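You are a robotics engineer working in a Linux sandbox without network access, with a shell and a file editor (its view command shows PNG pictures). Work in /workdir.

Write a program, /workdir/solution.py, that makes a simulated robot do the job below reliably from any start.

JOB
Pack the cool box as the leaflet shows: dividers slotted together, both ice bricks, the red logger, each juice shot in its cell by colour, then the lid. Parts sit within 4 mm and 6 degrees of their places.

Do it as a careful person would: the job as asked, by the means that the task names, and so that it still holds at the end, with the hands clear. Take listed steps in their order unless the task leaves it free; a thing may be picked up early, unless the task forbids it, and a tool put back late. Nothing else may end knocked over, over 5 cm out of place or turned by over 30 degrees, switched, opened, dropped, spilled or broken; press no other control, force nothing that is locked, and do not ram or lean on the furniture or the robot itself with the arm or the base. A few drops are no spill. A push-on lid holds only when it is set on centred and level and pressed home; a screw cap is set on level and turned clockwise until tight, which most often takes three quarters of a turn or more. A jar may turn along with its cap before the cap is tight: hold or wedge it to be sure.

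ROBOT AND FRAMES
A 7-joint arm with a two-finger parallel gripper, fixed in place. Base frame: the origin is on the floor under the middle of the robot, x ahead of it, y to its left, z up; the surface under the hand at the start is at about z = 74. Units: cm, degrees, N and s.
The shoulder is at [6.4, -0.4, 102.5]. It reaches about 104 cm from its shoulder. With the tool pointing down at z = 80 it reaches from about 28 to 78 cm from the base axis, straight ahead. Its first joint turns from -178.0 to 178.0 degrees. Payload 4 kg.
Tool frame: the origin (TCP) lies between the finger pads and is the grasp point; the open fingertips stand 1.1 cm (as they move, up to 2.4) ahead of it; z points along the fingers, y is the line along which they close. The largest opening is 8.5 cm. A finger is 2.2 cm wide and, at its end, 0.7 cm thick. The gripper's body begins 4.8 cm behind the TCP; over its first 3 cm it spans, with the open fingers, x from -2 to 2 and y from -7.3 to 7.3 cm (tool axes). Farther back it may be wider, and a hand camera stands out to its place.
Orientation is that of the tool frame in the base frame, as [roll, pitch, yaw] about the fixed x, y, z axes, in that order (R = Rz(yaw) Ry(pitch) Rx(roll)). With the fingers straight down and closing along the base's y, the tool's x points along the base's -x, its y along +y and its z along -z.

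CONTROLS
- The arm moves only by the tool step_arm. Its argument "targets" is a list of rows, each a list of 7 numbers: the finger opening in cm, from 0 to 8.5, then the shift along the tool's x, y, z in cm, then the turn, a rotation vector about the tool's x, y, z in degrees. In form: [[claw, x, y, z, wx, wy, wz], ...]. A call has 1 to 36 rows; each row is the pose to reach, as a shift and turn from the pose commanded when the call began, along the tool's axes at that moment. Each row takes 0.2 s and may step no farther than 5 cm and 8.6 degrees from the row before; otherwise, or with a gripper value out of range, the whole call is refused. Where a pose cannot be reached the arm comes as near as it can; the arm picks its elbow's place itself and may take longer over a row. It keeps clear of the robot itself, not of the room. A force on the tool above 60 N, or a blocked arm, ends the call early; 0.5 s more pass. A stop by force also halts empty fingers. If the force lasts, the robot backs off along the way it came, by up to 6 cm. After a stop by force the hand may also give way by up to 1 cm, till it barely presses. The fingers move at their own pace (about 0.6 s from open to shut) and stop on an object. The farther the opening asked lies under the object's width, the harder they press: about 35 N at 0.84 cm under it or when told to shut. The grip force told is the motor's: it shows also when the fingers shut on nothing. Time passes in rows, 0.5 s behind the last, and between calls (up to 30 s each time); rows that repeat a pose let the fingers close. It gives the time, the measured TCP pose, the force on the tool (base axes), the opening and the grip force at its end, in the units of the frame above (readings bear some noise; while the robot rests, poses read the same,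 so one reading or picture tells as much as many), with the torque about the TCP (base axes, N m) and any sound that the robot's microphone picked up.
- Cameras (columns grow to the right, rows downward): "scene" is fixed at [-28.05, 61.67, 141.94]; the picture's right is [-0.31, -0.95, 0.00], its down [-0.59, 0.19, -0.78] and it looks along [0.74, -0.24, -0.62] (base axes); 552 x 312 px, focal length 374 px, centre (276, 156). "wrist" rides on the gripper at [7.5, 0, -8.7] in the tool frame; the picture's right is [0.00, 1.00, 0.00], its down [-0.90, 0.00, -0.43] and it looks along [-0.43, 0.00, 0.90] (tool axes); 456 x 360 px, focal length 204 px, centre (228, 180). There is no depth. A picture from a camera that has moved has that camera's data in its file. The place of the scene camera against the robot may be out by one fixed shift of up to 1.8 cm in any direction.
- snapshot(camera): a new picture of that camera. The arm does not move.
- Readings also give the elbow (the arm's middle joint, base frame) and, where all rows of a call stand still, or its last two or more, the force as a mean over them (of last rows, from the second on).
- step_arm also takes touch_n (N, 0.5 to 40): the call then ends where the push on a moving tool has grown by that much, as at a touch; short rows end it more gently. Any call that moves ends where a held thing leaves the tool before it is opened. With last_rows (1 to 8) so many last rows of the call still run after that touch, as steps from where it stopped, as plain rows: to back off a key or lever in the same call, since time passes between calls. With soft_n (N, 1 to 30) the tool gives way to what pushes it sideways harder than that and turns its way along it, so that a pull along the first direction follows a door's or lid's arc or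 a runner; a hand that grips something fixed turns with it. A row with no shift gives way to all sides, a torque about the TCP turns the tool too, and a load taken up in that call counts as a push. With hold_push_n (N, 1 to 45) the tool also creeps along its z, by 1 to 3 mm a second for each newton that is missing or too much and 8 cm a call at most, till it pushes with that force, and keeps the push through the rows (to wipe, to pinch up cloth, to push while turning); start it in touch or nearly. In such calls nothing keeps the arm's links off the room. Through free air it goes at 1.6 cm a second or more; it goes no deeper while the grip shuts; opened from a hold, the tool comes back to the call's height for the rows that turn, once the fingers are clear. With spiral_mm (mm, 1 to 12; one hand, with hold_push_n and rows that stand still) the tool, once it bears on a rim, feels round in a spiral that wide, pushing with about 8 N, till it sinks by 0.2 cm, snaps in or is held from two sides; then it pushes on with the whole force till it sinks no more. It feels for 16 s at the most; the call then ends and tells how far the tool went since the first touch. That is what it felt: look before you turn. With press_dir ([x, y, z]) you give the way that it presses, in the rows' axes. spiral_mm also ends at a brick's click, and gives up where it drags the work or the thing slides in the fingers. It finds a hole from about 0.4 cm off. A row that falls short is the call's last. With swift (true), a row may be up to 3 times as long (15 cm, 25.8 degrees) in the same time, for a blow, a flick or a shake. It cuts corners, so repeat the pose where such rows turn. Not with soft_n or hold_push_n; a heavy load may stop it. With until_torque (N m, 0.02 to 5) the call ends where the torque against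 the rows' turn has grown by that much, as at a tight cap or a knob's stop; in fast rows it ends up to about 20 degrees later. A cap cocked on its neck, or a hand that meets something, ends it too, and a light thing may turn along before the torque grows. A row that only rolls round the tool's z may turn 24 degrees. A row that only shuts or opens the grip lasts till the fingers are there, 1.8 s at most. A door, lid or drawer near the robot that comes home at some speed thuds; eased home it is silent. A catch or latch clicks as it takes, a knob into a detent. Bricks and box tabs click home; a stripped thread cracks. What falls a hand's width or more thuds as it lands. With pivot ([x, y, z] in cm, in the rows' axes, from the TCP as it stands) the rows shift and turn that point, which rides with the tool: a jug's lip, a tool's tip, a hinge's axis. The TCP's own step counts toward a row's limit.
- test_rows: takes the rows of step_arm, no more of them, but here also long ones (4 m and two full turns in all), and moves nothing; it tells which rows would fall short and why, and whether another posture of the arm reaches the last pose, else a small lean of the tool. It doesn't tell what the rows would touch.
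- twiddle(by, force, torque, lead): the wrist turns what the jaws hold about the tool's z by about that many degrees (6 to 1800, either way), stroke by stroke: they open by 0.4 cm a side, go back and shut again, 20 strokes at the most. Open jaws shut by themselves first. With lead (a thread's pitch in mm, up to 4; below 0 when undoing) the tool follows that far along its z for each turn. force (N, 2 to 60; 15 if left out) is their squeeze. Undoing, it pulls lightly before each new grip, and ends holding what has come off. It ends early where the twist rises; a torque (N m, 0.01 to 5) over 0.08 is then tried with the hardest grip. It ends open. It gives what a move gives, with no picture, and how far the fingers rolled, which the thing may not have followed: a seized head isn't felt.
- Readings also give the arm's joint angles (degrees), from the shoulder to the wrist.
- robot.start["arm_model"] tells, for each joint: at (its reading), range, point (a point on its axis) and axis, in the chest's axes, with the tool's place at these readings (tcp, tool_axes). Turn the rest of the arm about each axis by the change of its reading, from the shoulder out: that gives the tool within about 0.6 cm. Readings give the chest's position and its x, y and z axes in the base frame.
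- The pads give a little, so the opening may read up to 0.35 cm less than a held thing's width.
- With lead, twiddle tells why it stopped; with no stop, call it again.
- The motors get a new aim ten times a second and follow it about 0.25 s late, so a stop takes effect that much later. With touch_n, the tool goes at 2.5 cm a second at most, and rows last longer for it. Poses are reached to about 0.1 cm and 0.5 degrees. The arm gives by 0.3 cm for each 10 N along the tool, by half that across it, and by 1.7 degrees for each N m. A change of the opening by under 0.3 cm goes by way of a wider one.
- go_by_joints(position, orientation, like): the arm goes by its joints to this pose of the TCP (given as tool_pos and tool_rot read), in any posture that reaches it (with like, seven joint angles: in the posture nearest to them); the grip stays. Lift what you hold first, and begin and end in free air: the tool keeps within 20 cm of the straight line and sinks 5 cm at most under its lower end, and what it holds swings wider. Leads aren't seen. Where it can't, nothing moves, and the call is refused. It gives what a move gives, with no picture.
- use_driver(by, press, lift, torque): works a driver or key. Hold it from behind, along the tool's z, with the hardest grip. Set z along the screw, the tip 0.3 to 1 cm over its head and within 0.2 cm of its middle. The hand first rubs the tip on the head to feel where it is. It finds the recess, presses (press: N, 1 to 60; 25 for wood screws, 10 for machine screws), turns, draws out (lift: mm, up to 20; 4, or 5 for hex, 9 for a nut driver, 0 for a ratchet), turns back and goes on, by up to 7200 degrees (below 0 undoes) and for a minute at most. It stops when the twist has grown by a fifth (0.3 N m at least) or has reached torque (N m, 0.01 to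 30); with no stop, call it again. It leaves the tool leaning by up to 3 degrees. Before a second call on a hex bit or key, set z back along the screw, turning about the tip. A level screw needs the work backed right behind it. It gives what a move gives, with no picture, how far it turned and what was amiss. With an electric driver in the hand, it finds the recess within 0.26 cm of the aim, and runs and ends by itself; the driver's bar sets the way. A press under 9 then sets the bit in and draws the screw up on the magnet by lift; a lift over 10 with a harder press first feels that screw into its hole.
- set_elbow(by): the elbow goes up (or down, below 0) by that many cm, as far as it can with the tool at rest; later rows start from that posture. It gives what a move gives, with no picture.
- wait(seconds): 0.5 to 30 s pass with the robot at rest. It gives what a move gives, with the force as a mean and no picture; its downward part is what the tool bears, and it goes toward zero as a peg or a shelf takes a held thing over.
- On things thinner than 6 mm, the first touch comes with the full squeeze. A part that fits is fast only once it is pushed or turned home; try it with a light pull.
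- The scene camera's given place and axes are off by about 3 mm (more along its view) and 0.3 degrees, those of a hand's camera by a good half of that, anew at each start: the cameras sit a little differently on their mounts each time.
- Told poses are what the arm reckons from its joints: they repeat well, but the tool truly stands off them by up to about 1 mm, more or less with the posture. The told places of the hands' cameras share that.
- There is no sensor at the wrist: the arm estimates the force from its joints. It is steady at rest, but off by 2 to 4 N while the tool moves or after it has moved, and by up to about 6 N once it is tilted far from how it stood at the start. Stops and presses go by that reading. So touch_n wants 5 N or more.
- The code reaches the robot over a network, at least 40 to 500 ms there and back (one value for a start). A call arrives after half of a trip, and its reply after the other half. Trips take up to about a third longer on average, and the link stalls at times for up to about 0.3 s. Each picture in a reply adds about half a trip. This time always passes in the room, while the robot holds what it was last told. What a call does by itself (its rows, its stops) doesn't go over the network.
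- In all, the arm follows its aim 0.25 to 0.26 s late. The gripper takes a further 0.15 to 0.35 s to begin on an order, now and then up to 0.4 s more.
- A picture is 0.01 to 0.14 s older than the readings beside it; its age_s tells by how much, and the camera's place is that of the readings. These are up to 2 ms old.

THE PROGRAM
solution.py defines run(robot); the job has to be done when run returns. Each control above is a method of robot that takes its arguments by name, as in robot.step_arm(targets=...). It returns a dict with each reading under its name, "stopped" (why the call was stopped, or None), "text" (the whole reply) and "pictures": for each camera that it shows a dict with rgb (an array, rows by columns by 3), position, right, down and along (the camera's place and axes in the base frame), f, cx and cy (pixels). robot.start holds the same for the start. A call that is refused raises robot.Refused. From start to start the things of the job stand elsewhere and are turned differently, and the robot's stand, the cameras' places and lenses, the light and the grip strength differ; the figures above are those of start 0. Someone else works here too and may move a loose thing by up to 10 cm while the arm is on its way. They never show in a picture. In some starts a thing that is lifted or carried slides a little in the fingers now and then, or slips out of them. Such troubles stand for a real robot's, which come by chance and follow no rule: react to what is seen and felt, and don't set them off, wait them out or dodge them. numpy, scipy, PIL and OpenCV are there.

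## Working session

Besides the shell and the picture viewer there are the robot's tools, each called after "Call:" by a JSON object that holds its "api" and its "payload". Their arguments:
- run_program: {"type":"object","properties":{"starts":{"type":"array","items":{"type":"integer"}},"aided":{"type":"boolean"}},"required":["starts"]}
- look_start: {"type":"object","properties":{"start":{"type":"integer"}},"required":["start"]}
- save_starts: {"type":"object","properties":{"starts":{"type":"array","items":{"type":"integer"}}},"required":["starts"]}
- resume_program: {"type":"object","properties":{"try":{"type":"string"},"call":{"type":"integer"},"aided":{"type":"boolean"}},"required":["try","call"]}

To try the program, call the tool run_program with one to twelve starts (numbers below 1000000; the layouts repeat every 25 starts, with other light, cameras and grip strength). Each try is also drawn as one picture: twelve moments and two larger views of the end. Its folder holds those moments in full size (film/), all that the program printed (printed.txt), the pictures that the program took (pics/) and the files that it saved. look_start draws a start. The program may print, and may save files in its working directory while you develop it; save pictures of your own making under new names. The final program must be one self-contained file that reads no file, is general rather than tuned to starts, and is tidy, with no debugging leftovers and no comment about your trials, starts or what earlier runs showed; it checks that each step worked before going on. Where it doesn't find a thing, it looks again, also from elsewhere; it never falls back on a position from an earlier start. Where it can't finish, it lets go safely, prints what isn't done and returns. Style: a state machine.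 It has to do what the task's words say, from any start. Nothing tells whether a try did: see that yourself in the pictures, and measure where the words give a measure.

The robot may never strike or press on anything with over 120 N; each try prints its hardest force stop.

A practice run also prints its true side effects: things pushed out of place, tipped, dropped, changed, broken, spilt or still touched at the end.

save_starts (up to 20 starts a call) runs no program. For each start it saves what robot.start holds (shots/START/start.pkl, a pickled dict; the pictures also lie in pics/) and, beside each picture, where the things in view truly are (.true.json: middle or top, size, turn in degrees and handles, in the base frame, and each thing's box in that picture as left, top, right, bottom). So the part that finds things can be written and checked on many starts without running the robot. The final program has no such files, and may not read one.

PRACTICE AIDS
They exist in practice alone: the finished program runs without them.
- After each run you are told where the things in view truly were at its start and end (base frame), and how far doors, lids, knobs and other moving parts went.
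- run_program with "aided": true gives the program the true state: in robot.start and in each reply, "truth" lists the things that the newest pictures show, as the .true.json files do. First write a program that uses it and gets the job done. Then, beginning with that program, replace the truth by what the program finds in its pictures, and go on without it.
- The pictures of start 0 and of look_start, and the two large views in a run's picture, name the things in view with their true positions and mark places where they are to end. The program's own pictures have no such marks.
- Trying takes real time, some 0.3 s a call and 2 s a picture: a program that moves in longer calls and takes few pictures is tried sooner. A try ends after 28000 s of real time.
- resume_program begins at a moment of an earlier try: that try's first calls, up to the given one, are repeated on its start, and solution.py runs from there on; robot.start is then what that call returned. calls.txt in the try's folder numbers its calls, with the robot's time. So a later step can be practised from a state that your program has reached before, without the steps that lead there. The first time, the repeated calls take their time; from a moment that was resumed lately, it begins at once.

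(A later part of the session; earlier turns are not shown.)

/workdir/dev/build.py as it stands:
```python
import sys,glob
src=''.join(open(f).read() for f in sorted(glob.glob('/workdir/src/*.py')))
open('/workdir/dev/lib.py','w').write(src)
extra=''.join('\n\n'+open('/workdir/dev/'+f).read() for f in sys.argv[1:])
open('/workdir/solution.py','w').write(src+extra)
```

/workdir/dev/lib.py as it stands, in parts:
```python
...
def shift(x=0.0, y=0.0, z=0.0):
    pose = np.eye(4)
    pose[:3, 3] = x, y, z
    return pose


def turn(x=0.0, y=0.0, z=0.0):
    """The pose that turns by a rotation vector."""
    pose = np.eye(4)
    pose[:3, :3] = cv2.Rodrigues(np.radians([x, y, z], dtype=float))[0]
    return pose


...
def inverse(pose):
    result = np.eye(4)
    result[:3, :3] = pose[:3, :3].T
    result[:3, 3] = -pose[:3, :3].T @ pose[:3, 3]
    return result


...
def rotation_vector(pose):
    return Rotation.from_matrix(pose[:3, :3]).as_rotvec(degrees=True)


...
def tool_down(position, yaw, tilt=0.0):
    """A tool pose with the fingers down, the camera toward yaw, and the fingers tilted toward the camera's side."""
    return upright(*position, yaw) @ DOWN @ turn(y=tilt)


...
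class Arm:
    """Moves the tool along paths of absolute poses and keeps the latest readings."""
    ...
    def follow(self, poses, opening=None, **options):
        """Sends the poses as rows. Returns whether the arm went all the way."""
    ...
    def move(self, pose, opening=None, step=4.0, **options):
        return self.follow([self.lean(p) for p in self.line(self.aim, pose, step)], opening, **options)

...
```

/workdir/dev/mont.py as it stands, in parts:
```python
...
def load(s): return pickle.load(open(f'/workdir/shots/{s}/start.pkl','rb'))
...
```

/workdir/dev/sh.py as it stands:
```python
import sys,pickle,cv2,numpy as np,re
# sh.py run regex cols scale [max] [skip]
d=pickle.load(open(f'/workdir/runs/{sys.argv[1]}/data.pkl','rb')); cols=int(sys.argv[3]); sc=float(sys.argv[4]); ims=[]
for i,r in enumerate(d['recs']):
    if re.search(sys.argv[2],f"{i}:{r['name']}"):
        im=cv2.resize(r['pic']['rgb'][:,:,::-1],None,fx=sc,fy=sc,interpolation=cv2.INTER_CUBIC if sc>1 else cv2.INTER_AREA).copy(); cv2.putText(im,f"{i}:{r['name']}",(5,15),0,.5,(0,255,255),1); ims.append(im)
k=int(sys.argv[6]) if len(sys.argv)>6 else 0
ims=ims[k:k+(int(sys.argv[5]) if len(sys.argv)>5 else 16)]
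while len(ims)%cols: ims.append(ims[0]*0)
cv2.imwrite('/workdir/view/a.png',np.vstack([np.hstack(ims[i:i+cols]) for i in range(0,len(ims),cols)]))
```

Call:
{"api": "run_program", "payload": {"starts": [7,14,4], "aided": true}}

```text
start 7: the program ran to its end; ended at 488 s after 290 calls; force stops 0; side effects: none; picture: runs/011_start7/film.png
truly, at the start (base frame, cm): white cool box middle [50.4, 42.0, 79.7], turned 51.0 degrees; white foam lid middle [34.1, 65.0, 76.1], turned 147.0 degrees; long card divider middle [21.1, 56.3, 77.9], turned -40.0 degrees; short card divider middle [14.4, 57.2, 77.9], turned -40.0 degrees; short card divider middle [23.2, 49.9, 77.9], turned -40.0 degrees; short card divider middle [12.1, 54.5, 77.9], turned -40.0 degrees; red temperature logger middle [34.4, 34.4, 78.1], turned -174.0 degrees; blue ice brick middle [66.1, 24.2, 78.8], turned -46.0 degrees; blue ice brick middle [70.4, 28.3, 78.8], turned -46.0 degrees; orange juice shot middle [58.9, 21.0, 78.6], turned -46.0 degrees; green juice shot middle [49.8, 20.0, 78.6], turned -9.0 degrees; green juice shot middle [64.4, 14.0, 78.6], turned -52.0 degrees; orange juice shot middle [77.8, 3.3, 78.2], turned -37.0 degrees; purple juice shot middle [53.7, 16.0, 78.6], turned 102.0 degrees; orange juice shot middle [57.6, 12.0, 78.6], turned 139.0 degrees; orange juice shot middle [55.0, 25.0, 78.6], turned 176.0 degrees
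truly, at the end (base frame, cm): white cool box middle [50.6, 42.1, 79.7], turned 51.0 degrees; white foam lid middle [50.7, 42.1, 86.8], turned 51.0 degrees; purple juice shot middle [69.4, 3.7, 78.2], turned -102.0 degrees; grey cold tray middle [62.7, 20.8, 74.8], turned -46.0 degrees; black divider rack middle [18.8, 53.6, 75.1], turned -40.0 degrees; cool box leaflet middle [73.9, 72.2, 87.3], turned -46.0 degrees
INHAND logger [ 0.12   0.18  -0.233] 3.44 240.6
STOP lid stopped in row 2: the force on the tool changed by as much as was asked; the commanded pose now lies on the row's line, as far along as the tool got [ 0.042 -0.033  0.569]

start 14: the program ran to its end; ended at 526 s after 307 calls; force stops 0; side effects: none; picture: runs/011_start14/film.png
truly, at the start (base frame, cm): white cool box middle [58.4, 50.4, 79.7], turned 46.0 degrees; white foam lid middle [38.0, 67.6, 76.1], turned 152.0 degrees; long card divider middle [22.7, 57.7, 77.9], turned -41.0 degrees; short card divider middle [16.0, 58.7, 77.9], turned -41.0 degrees; short card divider middle [24.7, 51.3, 77.9], turned -41.0 degrees; red temperature logger middle [41.8, 40.9, 78.1], turned 82.0 degrees; blue ice brick middle [71.2, 27.8, 78.8], turned -44.0 degrees; blue ice brick middle [75.4, 32.1, 78.8], turned -44.0 degrees; orange juice shot middle [64.1, 24.4, 78.6], turned -44.0 degrees; green juice shot middle [45.7, 27.5, 78.2], turned 90.0 degrees; green juice shot middle [68.1, 20.5, 78.6], turned 30.0 degrees; orange juice shot middle [76.9, 9.9, 78.2], turned -134.0 degrees; purple juice shot middle [59.1, 19.2, 78.6], turned 104.0 degrees; orange juice shot middle [55.5, 13.6, 78.2], turned -130.0 degrees; orange juice shot middle [60.0, 28.3, 78.6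], turned 178.0 degrees; purple juice shot middle [72.1, 16.6, 78.6], turned -145.0 degrees
truly, at the end (base frame, cm): white cool box middle [54.2, 55.9, 79.7], turned 66.0 degrees; white foam lid middle [58.8, 51.1, 89.6], turned 47.0 degrees; blue ice brick middle [49.1, 59.3, 80.0], turned 66.0 degrees; orange juice shot middle [69.6, 59.4, 75.9], turned -36.0 degrees; orange juice shot middle [53.2, 60.8, 80.1], turned -147.0 degrees; purple juice shot middle [54.9, 64.5, 80.0], turned -101.0 degrees; grey cold tray middle [67.9, 24.3, 74.8], turned -44.0 degrees; cool box leaflet middle [80.6, 73.8, 87.3], turned -35.0 degrees; black divider rack middle [20.2, 54.8, 75.1], turned -40.0 degrees
STOP short stopped in row 11: the force on the tool changed by as much as was asked; the commanded pose now lies on the row's line, as far along as the tool got [-0.059 -0.431  0.677]
INHAND short [-0.162 -0.059 -0.299] 0.28 114.9
BOXMOVED short [58.2, 50.3, 79.7] 47.0 [58.469 50.455] 46.469978575319274
STOP short stopped in row 10: the force on the tool changed by as much as was asked; the commanded pose now lies on the row's line, as far along as the tool got [ 0.058 -1.06   1.763]
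BOXMOVED short [58.0, 50.1, 79.7] 47.0 [58.469 50.455] 46.469978575319274
STOP short stopped in row 9: the force on the tool changed by as much as was asked; the commanded pose now lies on the row's line, as far along as the tool got [0.037 0.    3.251]
INHAND brick [-0.017  0.018 -0.395] 1.68 176.9
BOXMOVED brick [58.0, 50.1, 79.7] 47.0 [58.469 50.455] 46.469978575319274
BOXMOVED brick [58.2, 50.4, 79.7] 48.0 [58.469 50.455] 46.469978575319274
STOP brick stopped in row 10: the force on the tool changed by as much as was asked; the commanded pose now lies on the row's line, as far along as the tool got [ 0.679 -0.035  1.979]
INHAND logger [-0.048 -0.118 -0.184] 3.4 236.7
STOP logger stopped in row 6: the force on the tool changed by as much as was asked; the commanded pose now lies on the row's line, as far along as the tool got [ 0.011 -0.032  6.165]
INHAND purple [ 12.691  -3.422 -10.304] 2.72 361.2
STOP green stopped in row 3: the force on the tool changed by as much as was asked; the commanded pose now lies on the row's line, as far along as the tool got [-0.043 -0.063  9.187]
STOP green stopped in row 2: the force on the tool changed by as much as was asked; the commanded pose now lies on the row's line, as far along as the tool got [0.029 0.049 9.722]
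BOXMOVED orange [54.2, 55.8, 79.7] 66.0 [58.469 50.455] 46.469978575319274
STOP orange stopped in row 6: the force on the tool changed by as much as was asked; the commanded pose now lies on the row's line, as far along as the tool got [0.031 0.308 5.864]
MOVED white foam lid [38.0, 67.6, 76.1] 152.0 [36.9, 67.7, 76.1] 154.0 494.8
INHAND lid [ 0.321  0.021 -0.085] 2.39 513.9
BOXMOVED lid [54.1, 55.9, 79.7] 66.0 [58.469 50.455] 46.469978575319274
STOP lid stopped in row 1: the force on the tool changed by as much as was asked; the commanded pose now lies on the row's line, as far along as the tool got [ 0.252 -0.206  3.342]

start 4: the program ran to its end; ended at 419 s after 288 calls; force stops 0; side effects: none; picture: runs/011_start4/film.png
truly, at the start (base frame, cm): white cool box middle [47.5, 49.1, 79.7], turned 144.0 degrees; white foam lid middle [29.9, 70.3, 76.1], turned -51.0 degrees; long card divider middle [17.7, 58.8, 77.9], turned -45.0 degrees; short card divider middle [11.2, 60.2, 77.9], turned -45.0 degrees; short card divider middle [19.2, 52.2, 77.9], turned -45.0 degrees; short card divider middle [8.6, 57.7, 77.9], turned -45.0 degrees; red temperature logger middle [27.6, 44.3, 78.1], turned -58.0 degrees; blue ice brick middle [63.6, 28.0, 78.8], turned -45.0 degrees; blue ice brick middle [67.9, 32.2, 78.8], turned -45.0 degrees; orange juice shot middle [56.4, 24.7, 78.6], turned -45.0 degrees; green juice shot middle [47.4, 23.6, 78.6], turned -8.0 degrees; green juice shot middle [59.5, 19.8, 78.6], turned -122.0 degrees; orange juice shot middle [54.4, 6.5, 78.2], turned -69.0 degrees; purple juice shot middle [39.6, 26.7, 78.2], turned -100.0 degrees; orange juice shot middle [55.3, 15.7, 78.6], turned 140.0 degrees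; orange juice shot middle [52.5, 28.7, 78.6], turned 177.0 degrees
truly, at the end (base frame, cm): white cool box middle [50.8, 27.8, 79.7], turned 140.0 degrees; white foam lid middle [50.5, 50.3, 76.1], turned 149.0 degrees; long card divider middle [51.7, 31.2, 79.3], turned 140.0 degrees; short card divider middle [56.1, 23.2, 81.9], turned -130.0 degrees; short card divider middle [50.7, 24.5, 79.9], turned 173.0 degrees; short card divider middle [45.0, 26.3, 80.9], turned 141.0 degrees; red temperature logger middle [57.3, 26.5, 83.2], turned -127.0 degrees; blue ice brick middle [45.9, 24.0, 81.9], turned -40.0 degrees; blue ice brick middle [53.8, 32.4, 84.0], turned -37.0 degrees; orange juice shot middle [43.4, 30.5, 83.4], turned 44.0 degrees; green juice shot middle [46.4, 33.2, 84.0], turned -109.0 degrees; green juice shot middle [51.5, 30.5, 86.9], turned 178.0 degrees; orange juice shot middle [52.4, 25.1, 84.3], turned -98.0 degrees; purple juice shot middle [56.6, 22.0, 84.5], turned 152.0 degrees; orange juice shot middle [50.7, 29.0, 81.0], turned 72.0 degrees; orange juice shot middle [48.0, 26.0, 85.6], turned 13.0 degrees
144.30474833152385
STOP logger stopped in row 2: the force on the tool changed by as much as was asked; the commanded pose now lies on the row's line, as far along as the tool got [0.026 0.008 9.847]
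BOXMOVED purple [47.4, 49.3, 79.7] 145.0 [47.449 49.053] 144.30474833152385
STOP purple stopped in row 4: the force on the tool changed by as much as was asked; the commanded pose now lies on the row's line, as far along as the tool got [ 0.061 -0.038  7.894]
BOXMOVED orange [47.4, 49.3, 79.7] 145.0 [47.449 49.053] 144.30474833152385
STOP orange stopped in row 4: the force on the tool changed by as much as was asked; the commanded pose now lies on the row's line, as far along as the tool got [-0.124  0.17   7.83 ]
INHAND orange [-0.119 -0.296  0.079] 2.72 279.8
BOXMOVED orange [47.4, 49.3, 79.7] 145.0 [47.449 49.053] 144.30474833152385
STOP orange stopped in row 3: the force on the tool changed by as much as was asked; the commanded pose now lies on the row's line, as far along as the tool got [0.071 0.08  9.564]
INHAND orange [-0.455 -0.299 -0.012] 2.72 305.2
BOXMOVED orange [47.4, 50.1, 79.7] 147.0 [47.449 49.053] 144.30474833152385
STOP orange stopped in row 2: the force on the tool changed by as much as was asked; the commanded pose now lies on the row's line, as far along as the tool got [-0.117  0.133 10.839]
BOXMOVED green [48.0, 50.6, 79.7] 148.0 [47.449 49.053] 144.30474833152385
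STOP green stopped in row 5: the force on the tool changed by as much as was asked; the commanded pose now lies on the row's line, as far along as the tool got [-0.013  0.063  7.313]
INHAND green [-0.254  0.235 -0.169] 2.76 354.8
BOXMOVED green [48.1, 52.0, 79.7] 143.0 [47.449 49.053] 144.30474833152385
STOP green stopped in row 4: the force on the tool changed by as much as was asked; the commanded pose now lies on the row's line, as far along as the tool got [ 0.094 -0.095  7.907]
INHAND orange [-0.427 -1.443  0.311] 2.72 381.4
BOXMOVED orange [48.1, 52.0, 79.7] 143.0 [47.449 49.053] 144.30474833152385
STOP orange stopped in row 4: the force on the tool changed by as much as was asked; the commanded pose now lies on the row's line, as far along as the tool got [0.211 0.192 8.369]
INHAND lid [-0.096 -0.038 -0.621] 2.39 409.4
BOXMOVED lid [50.8, 28.3, 79.7] 140.0 [47.449 49.053] 144.30474833152385
STOP lid stopped in row 2: the force on the tool changed by as much as was asked; the commanded pose now lies on the row's line, as far along as the tool got [-0.21  -0.155  1.585]
```

```bash
cd /workdir && cut -c1-170 runs/011_start4/log.txt | sed 's/np.float64//g; s/stopped in row/row/; s/: the force on the tool.*got//' | grep -v '^off None\|^lift None\|^carry None\|^t ' | head -50; echo; tail -9 runs/011_start7/log.txt | cut -c1-600; python3 dev/sh.py 011_start4 '^(6|8|9|10|13|14|15|18|19|20|23|24):' 4 1
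```

```text
[ 47.449  49.053 144.305   0.248  -0.147   0.047   0.18   -0.012   0.253] {'name': 'white cool box', 'centre': [47.5, 49.1, 79.7], 'size': [23.4, 17.2, 11.4], 'yaw': 144.
== long 0.71 (180, 10, 0, 1, 1) [17.7, 58.8, 77.9] -45.0
down None [ 0.1 -1.6  1.5] ((0.046029701881913555), (0.14142134726242694))
grip 0.28 37.3 [-0.1 -1.2  1.3]
inhand [ 0.057  0.009 -0.022]
lower row 6 [0.4 0.8 0.9] l
    white cool box [ 0.567 -0.02   5.7  ] -0.3 0
    long card divider [ 2.288 -0.015  9.2  ] -0.3 36
== short 0.24 (180, 0, 0, -1, 1) [19.2, 52.2, 77.9] -45.0
down None [0.4 0.2 1.2] ((0.18497059606430064), (0.2828426406755597))
grip 0.28 36.4 [0.7 0.1 1.4]
inhand [ 0.015 -0.009 -0.205]
lower row 8 [ 0.4 -0.9  1.6
    white cool box [ 0.567 -0.02   5.7  ] -0.3 0
    short card divider [1.283 1.725 7.   ] 82.7 47
== short 0.19 (180, 0, 0, -1, 1) [8.6, 57.7, 77.9] -45.0
down None [0.  0.7 1.1] ((0.2521022363557653), (0.45810496660437117))
grip 0.28 36.7 [-1.1 -0.7  1.4]
inhand [ 0.054 -0.017 -0.175]
lower row 7 [ 0.5 -0.2  0.3
    white cool box [ 0.567 -0.02   5.7  ] -0.3 0
    short card divider [-1.064  1.394  4.8  ] 49.7 99
    short card divider [2.922 1.672 5.3  ] 44.7 105
== short 0.22 (180, 0, 0, -1, 1) [11.2, 60.2, 77.9] -45.0
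down None [-0.2  0.5  0.7] ((0.11885207647377502), (0.1414213472624271))
grip 0.28 36.7 [0.  0.4 1. ]
inhand [-0.037  0.008  0.02 ]
lower row 9 [-0.3  0.2  1.1
    white cool box [ 0.567 -0.02   5.7  ] -0.3 0
    short card divider [-5.584  0.486  6.7  ] 85.7 55
    short card divider [-1.064  1.394  4.6  ] 50.7 101
    short card divider [2.724 1.776 5.3  ] 47.7 101
== brick 0.09 (90, 0, 180, 1, 1) [63.6, 28.0, 78.8] -45.0
down None [ 0.  -0.1  1.5] ((0.058991052508261026), (0.447213413861002))
grip 1.68 41.9 [ 0.9 -0.8  1.7]
inhand [ 0.071  0.044 -0.018]
lower row 10 [ 0.3  0.7 -1.
    white cool box [ 0.184 -0.172  5.7  ] 0.7 0
    blue ice brick [1.248 5.887 7.7  ] 0.7 0
== brick 0.34 (90, 5, 180, 1, -1) [67.9, 32.2, 78.8] -45.0
down None [-0.6  0.2  1.6] ((0.16194432876755696), (0.2236067750451342))
grip 1.68 41.7 [-0.2  1.3  1.4]
inhand [-0.017  0.158 -0.433]
lower row 7 [ 0.  -0.1 -2. 
    white cool box [ 0.184 -0.172  5.7  ] 0.7 0
    blue ice brick [1.248 5.887 7.7  ] 0.7 0
    blue ice brick [ 1.327 -5.877 10.1  ] 0.7 11
== logger 0.44 (90, 0, 0, 1, -1) [27.6, 44.3, 78.1] -58.0
down None [-1.1 -1.4  1.4] ((0.033636225364242135), (0.24502017006511684))
grip 3.4 41.4 [-1.5 -1.1  1.4]

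joint angles: [35.7, 38.5, -10.8, 82.6, 6.9, 44.5, 3.8]
elbow: [27.53, 14.81, 135.51]
joints allow a turn about the tool's z of: [220.0, -210.0]
chest position: [-0.05, -0.05, 102.49]
chest axes: [[1.0, 0.0, 0.0007], [0.0, 1.0, 0.0006], [-0.0007, -0.0006, 1.0]] [ 0.226 -0.068  0.542]
off None
    white cool box [ 0.215 -0.056  5.7  ] -0.4 0
    white foam lid [ 0.278 -0.134 12.8  ] -0.4 0
t 487.7
```

View /workdir/view/a.png

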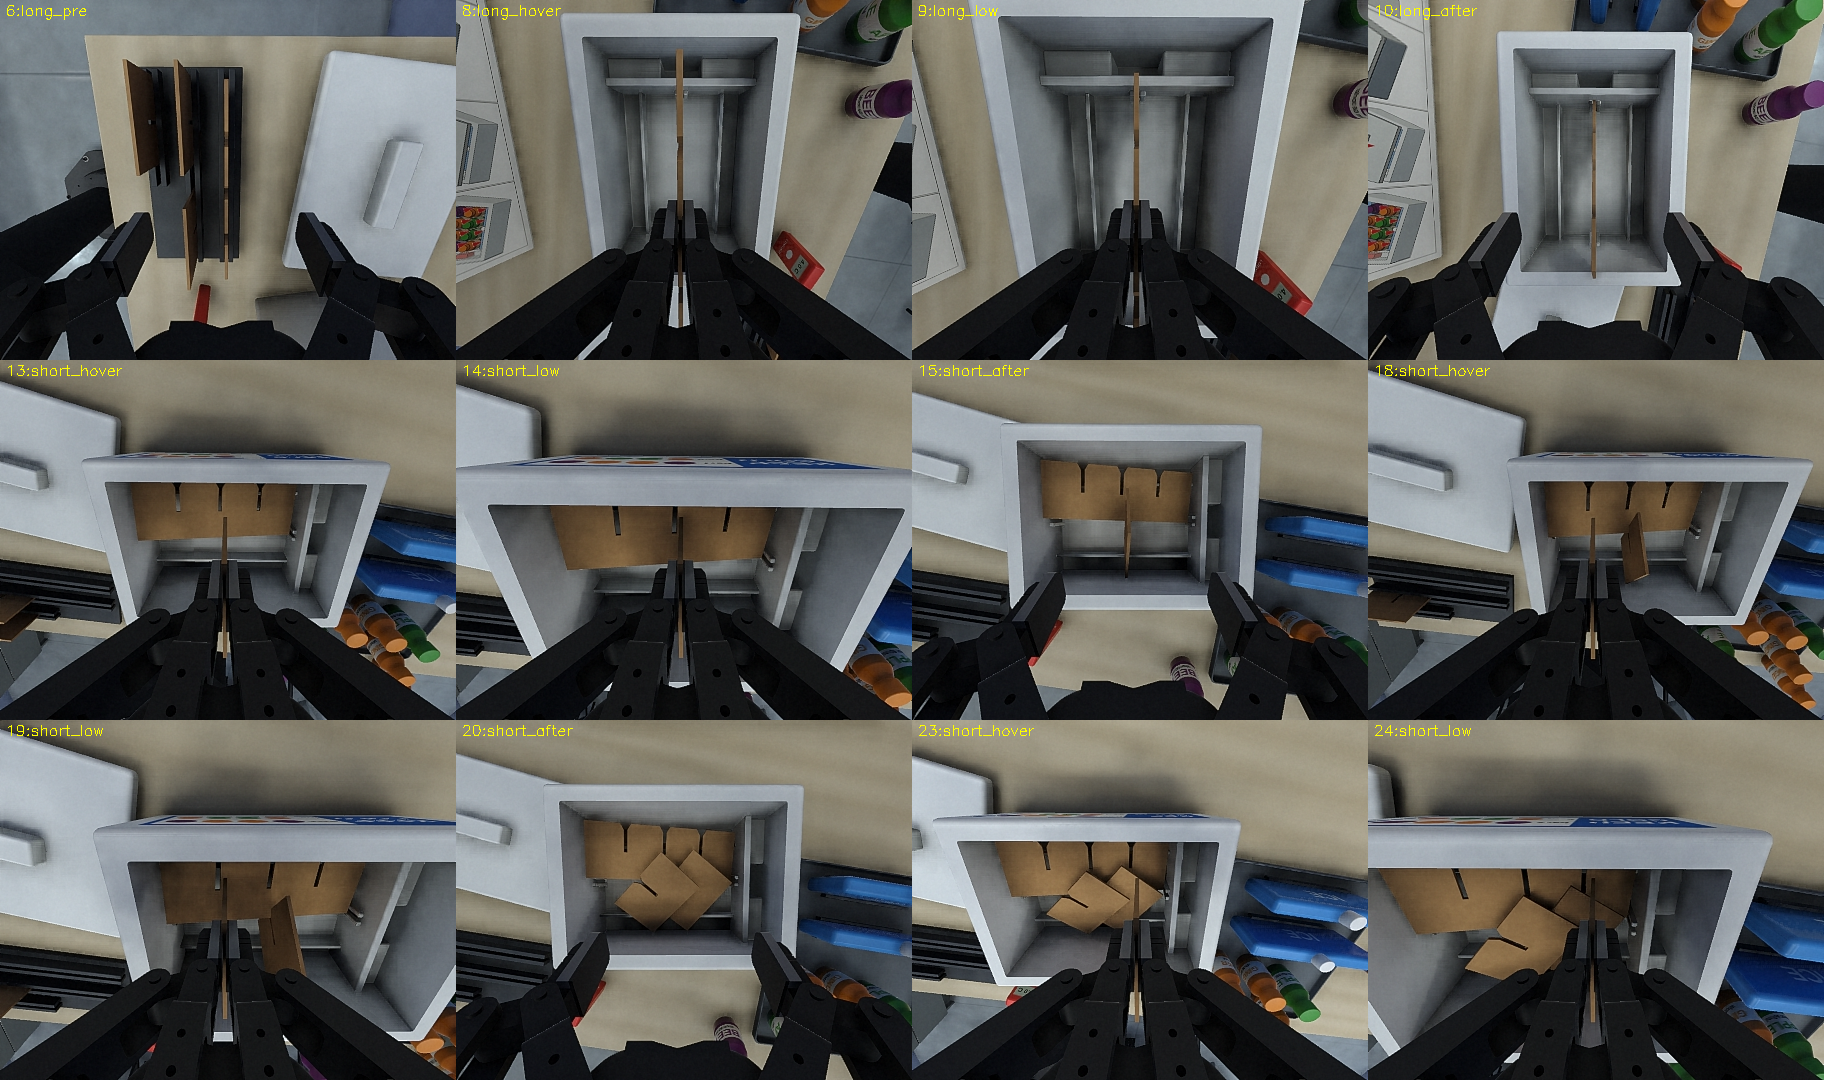

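```bash
cd /workdir && grep -m1 '^lower' runs/011_start4/log.txt | cut -c150-; grep -A14 '^press' runs/011_start7/log.txt | cut -c1-400 | head -12; cd dev; python3 - <<'E'
from lib import *
import pickle
np.set_printoptions(precision=2,suppress=True,linewidth=160)
for run in('011_start4','011_start7'):
    d=pickle.load(open(f'../runs/{run}/data.pkl','rb'))
    for r in d['recs'][6:46]:
        if r['name'][-4:] in('grip','over','_low'):
            e=inverse(r['aim'])@r['pose']; c=r['pic']; A=np.array([c['right'],c['down'],c['along']])
            T=np.eye(4); T[:3,:3]=A.T@np.array([[0,1,0],[-.90263,0,-.43044],[-.43044,0,.90263]]); T[:3,3]=c['position']-T[:3,:3]@[7.5,0,-8.64]; f=inverse(r['aim'])@T
            print(f"{r['name']:13s}",e[:3,3],rotation_vector(e),f[:3,3],rotation_vector(f))
    print()
    break
E
sed -n 20,34p ../runs/011_start4/calls.txt | cut -c1-200
```

```text
l got [0.4 0.8 0.9] left [-0.101  0.05   5.771] 0.28
press t: 481.9
tool_pos: [50.22, 41.61, 89.79]
tool_rot: [179.8, -15.1, 51.4]
force: [-8.9, -9.5, 26.6]
mean force: [-7.55, -8.13, 22.1]
ft_torque: [-0.34, 0.21, 0.02]
grip_width: 2.4
finger_force: 29.4
joint angles: [35.7, 38.5, -10.8, 82.6, 6.9, 44.5, 3.8]
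elbow: [27.53, 14.81, 135.51]
joints allow a turn about the tool's z of: [220.0, -210.0]
chest position: [-0.05, -0.05, 102.49]
long_grip     [ 0.02 -0.04  0.  ] [-0.1  0.1  0. ] [-0.01 -0.08 -0.03] [-0.11  0.04  0.01]
long_hover    [-0.02  0.05  0.08] [-0.  -0.1  0. ] [-0.03  0.05  0.05] [ 0.03 -0.07  0.06]
long_low      [0. 0. 0.] [0. 0. 0.] [-0.    0.01  0.02] [0.04 0.08 0.1 ]
short_grip    [ 0.13 -0.01  0.12] [ 0.  -0.2  0.2] [ 0.1  -0.03  0.13] [-0.03 -0.2   0.25]
short_hover   [ 0.03 -0.13  0.09] [ 0.   0.  -0.3] [ 0.01 -0.12  0.1 ] [-0.02  0.01 -0.28]
short_low     [0. 0. 0.] [0. 0. 0.] [-0.02  0.01 -0.  ] [-0.03 -0.01  0.06]
short_grip    [0.15 0.06 0.08] [ 0.  -0.2  0.4] [0.16 0.04 0.07] [ 0.02 -0.24  0.4 ]
short_hover   [-0.02 -0.   -0.08] [-0.1 -0.   0.2] [-0.03 -0.01 -0.09] [-0.12 -0.01  0.2 ]
short_low     [0. 0. 0.] [0. 0. 0.] [-0.    0.04 -0.01] [-0.04  0.03  0.04]
short_grip    [-0.03  0.09  0.04] [-0.1 -0.1 -0. ] [-0.04  0.07  0.03] [-0.14 -0.16  0.09]
short_hover   [-0.08  0.09  0.  ] [-0.   0.4  0. ] [-0.1   0.12 -0.03] [-0.11  0.46  0.06]
short_low     [0. 0. 0.] [0. 0. 0.] [-0.02  0.02 -0.04] [0.   0.02 0.07]
brick_grip    [ 0.01 -0.02 -0.05] [ 0.1 -0.4 -0.1] [-0.01 -0.01 -0.06] [ 0.1  -0.39 -0.  ]
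brick_hover   [ 0.12 -0.01 -0.02] [-0.1 -0.3  0. ] [ 0.1  -0.01 -0.03] [-0.13 -0.29  0.06]
brick_low     [0. 0. 0.] [0. 0. 0.] [ 0.01  0.03 -0.  ] [-0.07  0.02  0.06]
brick_grip    [-0.12 -0.04  0.08] [ 0.1 -0.2  0. ] [-0.12  0.    0.07] [ 0.09 -0.15  0.05]
brick_hover   [ 0.    0.03 -0.04] [ 0.18 -0.2   0.2 ] [-0.01  0.06 -0.03] [ 0.16 -0.16  0.24]
brick_low     [0. 0. 0.] [0. 0. 0.] [-0.03  0.03 -0.01] [-0.09  0.    0.06]
logger_grip   [-0.03  0.02 -0.03] [ 0.1 -0.1  0.2] [-0.04  0.05 -0.07] [ 0.01 -0.06  0.22]
logger_hover  [ 0.03  0.01 -0.03] [-0.1  0.  -0.1] [ 0.06 -0.   -0.08] [-0.01  0.01 -0.05]
logger_low    [0. 0. 0.] [0. 0. 0.] [ 0.06  0.   -0.  ] [0.04 0.05 0.1 ]
shot_grip     [ 0.   -0.08  0.05] [ 0.32 -0.   -0.1 ] [-0.05 -0.08  0.05] [ 0.28  0.03 -0.02]
shot_hover    [-0.03 -0.02  0.01] [-0.07 -0.3  -0.19] [0.01 0.02 0.  ] [ 0.   -0.22 -0.13]
shot_low      [0. 0. 0.] [0. 0. 0.] [ 0.02  0.05 -0.  ] [0.04 0.04 0.05]

20 40.7 s step_arm
21 42.1 s step_arm
22 42.1 s snapshot
23 43.9 s step_arm
24 48.5 s step_arm
25 49.9 s step_arm
26 50.8 s step_arm
27 50.9 s snapshot
28 53.9 s step_arm
29 53.9 s snapshot
30 55.1 s step_arm
31 56.7 s step_arm
32 58.3 s step_arm
33 58.4 s snapshot
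34 59.6 s step_arm
```

```bash
cd /workdir && cat > dev/x3.py <<'E'
np.set_printoptions(precision=2,suppress=True,linewidth=200)
def run(robot):
    a=Arm(robot); g=tool_down([45,40,105],45); a.move(g)
    def err(): d=inverse(a.aim)@a.pose; return np.r_[d[:3,3],rotation_vector(d)]
    for s,n,kw in ((0,1,{}),(.005,1,{}),(.02,1,{}),(.05,1,{}),(.1,1,{}),(.3,1,{}),(1,1,{}),(3,1,{}),(1,10,{}),(1,2,dict(touch_n=8)),(1,2,dict(soft_n=4))):
        E=[err()]
        for i in range(16):
            sg=1 if i%8<4 else -1
            a.follow([a.aim@shift(z=sg*s*(k+1)/n) for k in range(n)],**kw); E.append(err())
        E=np.array(E); print(s,n,kw,'rms',np.sqrt((E[1:]**2).mean(0)),'step',np.sqrt((np.diff(E,axis=0)**2).mean(0)))
        if s in(.1,1): print('   x',E[:,0])
E
python3 dev/build.py x3.py
```

```text
(no output)
```

Call:
{"api": "run_program", "payload": {"starts": [4], "aided": true}}

```text
start 4: the program ran to its end; ended at 174 s after 177 calls; force stops 0; side effects: none; picture: runs/012_start4/film.png
truly, at the start (base frame, cm): white cool box middle [47.5, 49.1, 79.7], turned 144.0 degrees; white foam lid middle [29.9, 70.3, 76.1], turned -51.0 degrees; long card divider middle [17.7, 58.8, 77.9], turned -45.0 degrees; short card divider middle [11.2, 60.2, 77.9], turned -45.0 degrees; short card divider middle [19.2, 52.2, 77.9], turned -45.0 degrees; short card divider middle [8.6, 57.7, 77.9], turned -45.0 degrees; red temperature logger middle [27.6, 44.3, 78.1], turned -58.0 degrees; blue ice brick middle [63.6, 28.0, 78.8], turned -45.0 degrees; blue ice brick middle [67.9, 32.2, 78.8], turned -45.0 degrees; orange juice shot middle [56.4, 24.7, 78.6], turned -45.0 degrees; green juice shot middle [47.4, 23.6, 78.6], turned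 -8.0 degrees; green juice shot middle [59.5, 19.8, 78.6], turned -122.0 degrees; orange juice shot middle [54.4, 6.5, 78.2], turned -69.0 degrees; purple juice shot middle [39.6, 26.7, 78.2], turned -100.0 degrees; orange juice shot middle [55.3, 15.7, 78.6], turned 140.0 degrees; orange juice shot middle [52.5, 28.7, 78.6], turned 177.0 degrees
truly, at the end (base frame, cm): white cool box middle [47.5, 49.1, 79.7], turned 144.0 degrees; white foam lid middle [29.9, 70.3, 76.1], turned -51.0 degrees; long card divider middle [17.7, 58.8, 77.9], turned -45.0 degrees; short card divider middle [11.2, 60.2, 77.9], turned -45.0 degrees; short card divider middle [19.2, 52.2, 77.9], turned -45.0 degrees; short card divider middle [8.6, 57.7, 77.9], turned -45.0 degrees; red temperature logger middle [27.6, 44.3, 78.1], turned -58.0 degrees; blue ice brick middle [63.6, 28.0, 78.8], turned -45.0 degrees; blue ice brick middle [67.9, 32.2, 78.8], turned -45.0 degrees; orange juice shot middle [56.4, 24.7, 78.6], turned -45.0 degrees; green juice shot middle [47.4, 23.6, 78.6], turned -8.0 degrees; green juice shot middle [59.5, 19.8, 78.6], turned -122.0 degrees; orange juice shot middle [54.4, 6.5, 78.2], turned -69.0 degrees; purple juice shot middle [39.6, 26.7, 78.2], turned -100.0 degrees; orange juice shot middle [55.3, 15.7, 78.6], turned 140.0 degrees; orange juice shot middle [52.5, 28.7, 78.6], turned 177.0 degrees
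0 1 {} rms [0.06 0.02 0.03 0.1  0.1  0.2 ] step [0.01 0.01 0.01 0.03 0.   0.05]
0.005 1 {} rms [0.06 0.02 0.02 0.1  0.1  0.2 ] step [0.01 0.01 0.   0.   0.   0.  ]
0.02 1 {} rms [0.07 0.01 0.04 0.1  0.1  0.2 ] step [0.01 0.01 0.04 0.   0.   0.  ]
0.05 1 {} rms [0.09 0.02 0.05 0.1  0.1  0.2 ] step [0.01 0.01 0.05 0.   0.   0.  ]
0.1 1 {} rms [0.06 0.01 0.04 0.1  0.1  0.2 ] step [0.02 0.02 0.02 0.   0.   0.  ]
   x [-0.08 -0.04 -0.03 -0.05 -0.06 -0.05 -0.06 -0.08 -0.07 -0.07 -0.04 -0.05 -0.05 -0.05 -0.07 -0.07 -0.06]
0.3 1 {} rms [0.04 0.03 0.04 0.1  0.08 0.18] step [0.03 0.03 0.04 0.   0.07 0.04]
1 1 {} rms [0.05 0.03 0.05 0.11 0.08 0.18] step [0.03 0.04 0.04 0.04 0.04 0.05]
   x [-0.02 -0.05 -0.05 -0.02  0.   -0.04 -0.01 -0.04 -0.06 -0.03 -0.09 -0.03 -0.03 -0.06 -0.04 -0.09 -0.06]
3 1 {} rms [0.05 0.03 0.03 0.15 0.07 0.16] step [0.04 0.04 0.05 0.07 0.05 0.09]
1 10 {} rms [0.05 0.02 0.05 0.1  0.08 0.2 ] step [0.03 0.02 0.03 0.   0.06 0.  ]
   x [-0.04 -0.01 -0.08 -0.04 -0.03 -0.06 -0.04 -0.06 -0.06 -0.04 -0.04  0.   -0.06 -0.05 -0.07 -0.06 -0.01]
1 2 {'touch_n': 8} rms [0.04 0.03 0.05 0.11 0.08 0.18] step [0.03 0.04 0.04 0.04 0.06 0.05]
   x [-0.01  0.01 -0.08 -0.04 -0.02 -0.05 -0.04 -0.04 -0.04 -0.02 -0.01  0.   -0.02 -0.04 -0.06 -0.05 -0.09]
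1 2 {'soft_n': 4} rms [0.05 0.03 0.04 0.1  0.07 0.17] step [0.04 0.03 0.04 0.   0.05 0.05]
   x [-0.09 -0.01  0.    0.   -0.08 -0.06 -0.04 -0.06 -0.04 -0.04 -0.01 -0.09 -0.04 -0.06 -0.08 -0.06 -0.01]
```

```bash
cd /workdir && cat > dev/x3.py <<'E'
np.set_printoptions(precision=3,suppress=True,linewidth=200)
def run(robot):
    a=Arm(robot); rng=np.random.default_rng(0); R=[]
    def err(g): d=inverse(g)@a.pose; return np.r_[d[:3,3],rotation_vector(d)]
    for i in range(24):
        g=tool_down([45+rng.uniform(-8,8),40+rng.uniform(-8,8),104],45+rng.uniform(-90,90),rng.uniform(0,10)) if i<18 else g0
        if i>=18: a.move(tool_down([60,10,104],rng.uniform(-40,40)))
        g0=g; a.move(g); e0=err(g); bias=inverse(a.pose)@g
        a.follow([g@bias]); e1=err(g); r=[e0,e1]
        for z in(1,3,6,10):
            h=shift(z=-z)@g; a.move(h@bias,touch_n=10); r.append(err(h))
        bias=inverse(a.pose)@a.aim; a.follow([h@bias]); r.append(err(h))
        R.append(r)
    R=np.array(R); print(np.sqrt((R[:18]**2).mean(0))); print(R[17:,0])
E
python3 dev/build.py x3.py
```

```text
(no output)
```

Call:
{"api": "run_program", "payload": {"starts": [4], "aided": true}}

```text
start 4: the program ran to its end; ended at 270 s after 175 calls; force stops 0; side effects: none; picture: runs/013_start4/film.png
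truly, at the start (base frame, cm): white cool box middle [47.5, 49.1, 79.7], turned 144.0 degrees; white foam lid middle [29.9, 70.3, 76.1], turned -51.0 degrees; long card divider middle [17.7, 58.8, 77.9], turned -45.0 degrees; short card divider middle [11.2, 60.2, 77.9], turned -45.0 degrees; short card divider middle [19.2, 52.2, 77.9], turned -45.0 degrees; short card divider middle [8.6, 57.7, 77.9], turned -45.0 degrees; red temperature logger middle [27.6, 44.3, 78.1], turned -58.0 degrees; blue ice brick middle [63.6, 28.0, 78.8], turned -45.0 degrees; blue ice brick middle [67.9, 32.2, 78.8], turned -45.0 degrees; orange juice shot middle [56.4, 24.7, 78.6], turned -45.0 degrees; green juice shot middle [47.4, 23.6, 78.6], turned -8.0 degrees; green juice shot middle [59.5, 19.8, 78.6], turned -122.0 degrees; orange juice shot middle [54.4, 6.5, 78.2], turned -69.0 degrees; purple juice shot middle [39.6, 26.7, 78.2], turned -100.0 degrees; orange juice shot middle [55.3, 15.7, 78.6], turned 140.0 degrees; orange juice shot middle [52.5, 28.7, 78.6], turned 177.0 degrees
truly, at the end (base frame, cm): white cool box middle [47.5, 49.1, 79.7], turned 144.0 degrees; white foam lid middle [29.9, 70.3, 76.1], turned -51.0 degrees; long card divider middle [17.7, 58.8, 77.9], turned -45.0 degrees; short card divider middle [11.2, 60.2, 77.9], turned -45.0 degrees; short card divider middle [19.2, 52.2, 77.9], turned -45.0 degrees; short card divider middle [8.6, 57.7, 77.9], turned -45.0 degrees; red temperature logger middle [27.6, 44.3, 78.1], turned -58.0 degrees; blue ice brick middle [63.6, 28.0, 78.8], turned -45.0 degrees; blue ice brick middle [67.9, 32.2, 78.8], turned -45.0 degrees; orange juice shot middle [56.4, 24.7, 78.6], turned -45.0 degrees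; green juice shot middle [47.4, 23.6, 78.6], turned -8.0 degrees; green juice shot middle [59.5, 19.8, 78.6], turned -122.0 degrees; orange juice shot middle [54.4, 6.5, 78.2], turned -69.0 degrees; purple juice shot middle [39.6, 26.7, 78.2], turned -100.0 degrees; orange juice shot middle [55.3, 15.7, 78.6], turned 140.0 degrees; orange juice shot middle [52.5, 28.7, 78.6], turned 177.0 degrees
[[0.05  0.055 0.057 0.133 0.129 0.114]
 [0.038 0.04  0.038 0.144 0.184 0.133]
 [0.041 0.035 0.042 0.14  0.191 0.116]
 [0.044 0.032 0.042 0.153 0.197 0.132]
 [0.031 0.028 0.058 0.14  0.193 0.114]
 [0.04  0.031 0.047 0.158 0.193 0.12 ]
 [0.042 0.062 0.059 0.148 0.209 0.203]]
[[-0.087 -0.014  0.047  0.11   0.028 -0.06 ]
 [-0.105 -0.073  0.074 -0.074 -0.171 -0.159]
 [-0.061 -0.047  0.071 -0.09   0.029 -0.06 ]
 [-0.068  0.007  0.111 -0.322 -0.072  0.137]
 [-0.044 -0.073  0.033  0.078 -0.171  0.138]
 [ 0.003 -0.051  0.071 -0.022 -0.072  0.138]
 [ 0.001 -0.073  0.091  0.226  0.028 -0.158]]
```

```bash
cd /workdir && cat > dev/x3.py <<'E'
np.set_printoptions(precision=2,suppress=True,linewidth=200)
def run(robot):
    a=Arm(robot); g=tool_down([45,40,105],45); a.move(g)
    def err(g=None): d=inverse(a.aim if g is None else g)@a.pose; return np.r_[d[:3,3],rotation_vector(d)]
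    for s,r in ((0,.02),(0,.1),(0,.3),(0,1),(0,5),(2,.1),(2,1),(8,0)):
        E=[err()]
        for i in range(16):
            sg=1 if i%2<1 else -1
            a.follow([a.aim@shift(y=sg*s)@turn(z=sg*r)]); E.append(err())
        E=np.array(E); print(s,r,'rms',np.sqrt((E[1:]**2).mean(0)),'step',np.sqrt((np.diff(E,axis=0)**2).mean(0)))
    rng=np.random.default_rng(0); R=[]
    for i in range(18):
        g=tool_down([45+rng.uniform(-8,8),40+rng.uniform(-8,8),104],45+rng.uniform(-90,90),rng.uniform(0,10))
        a.move(g); r=[err(g)]; b=g[:3,3]-a.pose[:3,3]
        for z in(0,1,3,8):
            h=shift(z=-z)@g; a.move(shift(*b)@h,touch_n=10); r.append(err(h))
        b=b+h[:3,3]-a.pose[:3,3]; a.follow([shift(*b)@h]); r.append(err(h))
        R.append(r)
    np.set_printoptions(precision=3); print(np.sqrt((np.array(R)**2).mean(0)))
E
python3 dev/build.py x3.py
```

```text
(no output)
```

Call:
{"api": "run_program", "payload": {"starts": [4], "aided": true}}

```text
start 4: the program ran to its end; ended at 273 s after 237 calls; force stops 0; side effects: none; picture: runs/014_start4/film.png
truly, at the start (base frame, cm): white cool box middle [47.5, 49.1, 79.7], turned 144.0 degrees; white foam lid middle [29.9, 70.3, 76.1], turned -51.0 degrees; long card divider middle [17.7, 58.8, 77.9], turned -45.0 degrees; short card divider middle [11.2, 60.2, 77.9], turned -45.0 degrees; short card divider middle [19.2, 52.2, 77.9], turned -45.0 degrees; short card divider middle [8.6, 57.7, 77.9], turned -45.0 degrees; red temperature logger middle [27.6, 44.3, 78.1], turned -58.0 degrees; blue ice brick middle [63.6, 28.0, 78.8], turned -45.0 degrees; blue ice brick middle [67.9, 32.2, 78.8], turned -45.0 degrees; orange juice shot middle [56.4, 24.7, 78.6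], turned -45.0 degrees; green juice shot middle [47.4, 23.6, 78.6], turned -8.0 degrees; green juice shot middle [59.5, 19.8, 78.6], turned -122.0 degrees; orange juice shot middle [54.4, 6.5, 78.2], turned -69.0 degrees; purple juice shot middle [39.6, 26.7, 78.2], turned -100.0 degrees; orange juice shot middle [55.3, 15.7, 78.6], turned 140.0 degrees; orange juice shot middle [52.5, 28.7, 78.6], turned 177.0 degrees
truly, at the end (base frame, cm): white cool box middle [47.5, 49.1, 79.7], turned 144.0 degrees; white foam lid middle [29.9, 70.3, 76.1], turned -51.0 degrees; long card divider middle [17.7, 58.8, 77.9], turned -45.0 degrees; short card divider middle [11.2, 60.2, 77.9], turned -45.0 degrees; short card divider middle [19.2, 52.2, 77.9], turned -45.0 degrees; short card divider middle [8.6, 57.7, 77.9], turned -45.0 degrees; red temperature logger middle [27.6, 44.3, 78.1], turned -58.0 degrees; blue ice brick middle [63.6, 28.0, 78.8], turned -45.0 degrees; blue ice brick middle [67.9, 32.2, 78.8], turned -45.0 degrees; orange juice shot middle [56.4, 24.7, 78.6], turned -45.0 degrees; green juice shot middle [47.4, 23.6, 78.6], turned -8.0 degrees; green juice shot middle [59.5, 19.8, 78.6], turned -122.0 degrees; orange juice shot middle [54.4, 6.5, 78.2], turned -69.0 degrees; purple juice shot middle [39.6, 26.7, 78.2], turned -100.0 degrees; orange juice shot middle [55.3, 15.7, 78.6], turned 140.0 degrees; orange juice shot middle [52.5, 28.7, 78.6], turned 177.0 degrees
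0 0.02 rms [0.02 0.04 0.   0.2  0.1  0.21] step [0.   0.01 0.01 0.03 0.   0.04]
0 0.1 rms [0.02 0.04 0.   0.2  0.1  0.25] step [0.  0.  0.  0.  0.  0.1]
0 0.3 rms [0.02 0.04 0.01 0.2  0.1  0.21] step [0.   0.   0.01 0.   0.   0.29]
0 1 rms [0.03 0.03 0.02 0.24 0.1  0.25] step [0.01 0.01 0.02 0.08 0.   0.5 ]
0 5 rms [0.04 0.03 0.05 0.25 0.11 0.13] step [0.03 0.04 0.04 0.05 0.04 0.25]
2 0.1 rms [0.04 0.05 0.05 0.25 0.12 0.22] step [0.04 0.06 0.05 0.11 0.06 0.19]
2 1 rms [0.04 0.03 0.04 0.08 0.11 0.11] step [0.04 0.05 0.05 0.11 0.07 0.17]
8 0 rms [0.04 0.08 0.06 0.17 0.1  0.08] step [0.03 0.13 0.06 0.32 0.02 0.12]
[[0.043 0.042 0.049 0.1   0.16  0.144]
 [0.036 0.026 0.045 0.085 0.128 0.133]
 [0.038 0.041 0.05  0.089 0.13  0.135]
 [0.037 0.047 0.047 0.095 0.129 0.145]
 [0.034 0.035 0.06  0.092 0.131 0.137]
 [0.038 0.025 0.058 0.086 0.124 0.142]]
```

```bash
cd /workdir && cat > dev/x3.py <<'E'
np.set_printoptions(precision=3,suppress=True,linewidth=200)
def run(robot):
    a=Arm(robot)
    def err(g=None): d=inverse(a.aim if g is None else g)@a.pose; return np.r_[d[:3,3],rotation_vector(d)]
    rng=np.random.default_rng(0); R=[]
    for i in range(20):
        g=tool_down([45+rng.uniform(-8,8),40+rng.uniform(-8,8),104],45+rng.uniform(-90,90),rng.uniform(0,10))
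        a.move(shift(z=2)@g); a.move(g); r=[err(g)]; h=g
        for z in(.5,1,1.5,2,2.5,5,9):
            bias=inverse(a.pose)@a.aim; h=shift(z=-z)@g; a.follow([h@bias],touch_n=10); r.append(err(h))
        R.append(r)
    R=np.array(R); print(np.sqrt((R**2).mean(0))); np.set_printoptions(precision=2); print(R[3]); print(R[4])
E
python3 dev/build.py x3.py
```

```text
(no output)
```

Call:
{"api": "run_program", "payload": {"starts": [4], "aided": true}}

```text
start 4: the program ran to its end; ended at 225 s after 181 calls; force stops 0; side effects: none; picture: runs/015_start4/film.png
truly, at the start (base frame, cm): white cool box middle [47.5, 49.1, 79.7], turned 144.0 degrees; white foam lid middle [29.9, 70.3, 76.1], turned -51.0 degrees; long card divider middle [17.7, 58.8, 77.9], turned -45.0 degrees; short card divider middle [11.2, 60.2, 77.9], turned -45.0 degrees; short card divider middle [19.2, 52.2, 77.9], turned -45.0 degrees; short card divider middle [8.6, 57.7, 77.9], turned -45.0 degrees; red temperature logger middle [27.6, 44.3, 78.1], turned -58.0 degrees; blue ice brick middle [63.6, 28.0, 78.8], turned -45.0 degrees; blue ice brick middle [67.9, 32.2, 78.8], turned -45.0 degrees; orange juice shot middle [56.4, 24.7, 78.6], turned -45.0 degrees; green juice shot middle [47.4, 23.6, 78.6], turned -8.0 degrees; green juice shot middle [59.5, 19.8, 78.6], turned -122.0 degrees; orange juice shot middle [54.4, 6.5, 78.2], turned -69.0 degrees; purple juice shot middle [39.6, 26.7, 78.2], turned -100.0 degrees; orange juice shot middle [55.3, 15.7, 78.6], turned 140.0 degrees; orange juice shot middle [52.5, 28.7, 78.6], turned 177.0 degrees
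truly, at the end (base frame, cm): white cool box middle [47.5, 49.1, 79.7], turned 144.0 degrees; white foam lid middle [29.9, 70.3, 76.1], turned -51.0 degrees; long card divider middle [17.7, 58.8, 77.9], turned -45.0 degrees; short card divider middle [11.2, 60.2, 77.9], turned -45.0 degrees; short card divider middle [19.2, 52.2, 77.9], turned -45.0 degrees; short card divider middle [8.6, 57.7, 77.9], turned -45.0 degrees; red temperature logger middle [27.6, 44.3, 78.1], turned -58.0 degrees; blue ice brick middle [63.6, 28.0, 78.8], turned -45.0 degrees; blue ice brick middle [67.9, 32.2, 78.8], turned -45.0 degrees; orange juice shot middle [56.4, 24.7, 78.6], turned -45.0 degrees; green juice shot middle [47.4, 23.6, 78.6], turned -8.0 degrees; green juice shot middle [59.5, 19.8, 78.6], turned -122.0 degrees; orange juice shot middle [54.4, 6.5, 78.2], turned -69.0 degrees; purple juice shot middle [39.6, 26.7, 78.2], turned -100.0 degrees; orange juice shot middle [55.3, 15.7, 78.6], turned 140.0 degrees; orange juice shot middle [52.5, 28.7, 78.6], turned 177.0 degrees
[[0.068 0.06  0.068 0.114 0.121 0.105]
 [0.051 0.044 0.045 0.188 0.144 0.156]
 [0.05  0.04  0.057 0.174 0.195 0.171]
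 [0.048 0.037 0.051 0.243 0.236 0.225]
 [0.057 0.04  0.05  0.208 0.197 0.177]
 [0.044 0.04  0.046 0.138 0.121 0.185]
 [0.036 0.034 0.042 0.193 0.149 0.128]
 [0.032 0.039 0.047 0.191 0.159 0.166]]
[[-0.03  0.    0.1  -0.    0.24  0.04]
 [ 0.08 -0.07 -0.07  0.2  -0.36  0.04]
 [-0.06  0.03 -0.   -0.    0.24  0.04]
 [-0.08  0.04 -0.01 -0.2  -0.06  0.14]
 [ 0.08 -0.03  0.03  0.01  0.14 -0.36]
 [-0.01  0.03 -0.   -0.1   0.04  0.14]
 [ 0.01 -0.02  0.   -0.    0.04  0.14]
 [-0.04 -0.01  0.07 -0.    0.04  0.14]]
[[-0.05  0.01  0.05 -0.   -0.13  0.05]
 [ 0.06  0.    0.03 -0.1  -0.13  0.05]
 [-0.06 -0.01 -0.13  0.1   0.37  0.05]
 [ 0.05  0.02  0.07 -0.   -0.13  0.05]
 [-0.04 -0.06 -0.03 -0.   -0.13  0.05]
 [-0.02  0.06  0.11 -0.   -0.13  0.05]
 [-0.01  0.01 -0.03  0.02  0.07 -0.25]
 [ 0.03 -0.03 -0.01  0.02  0.07 -0.25]]
```

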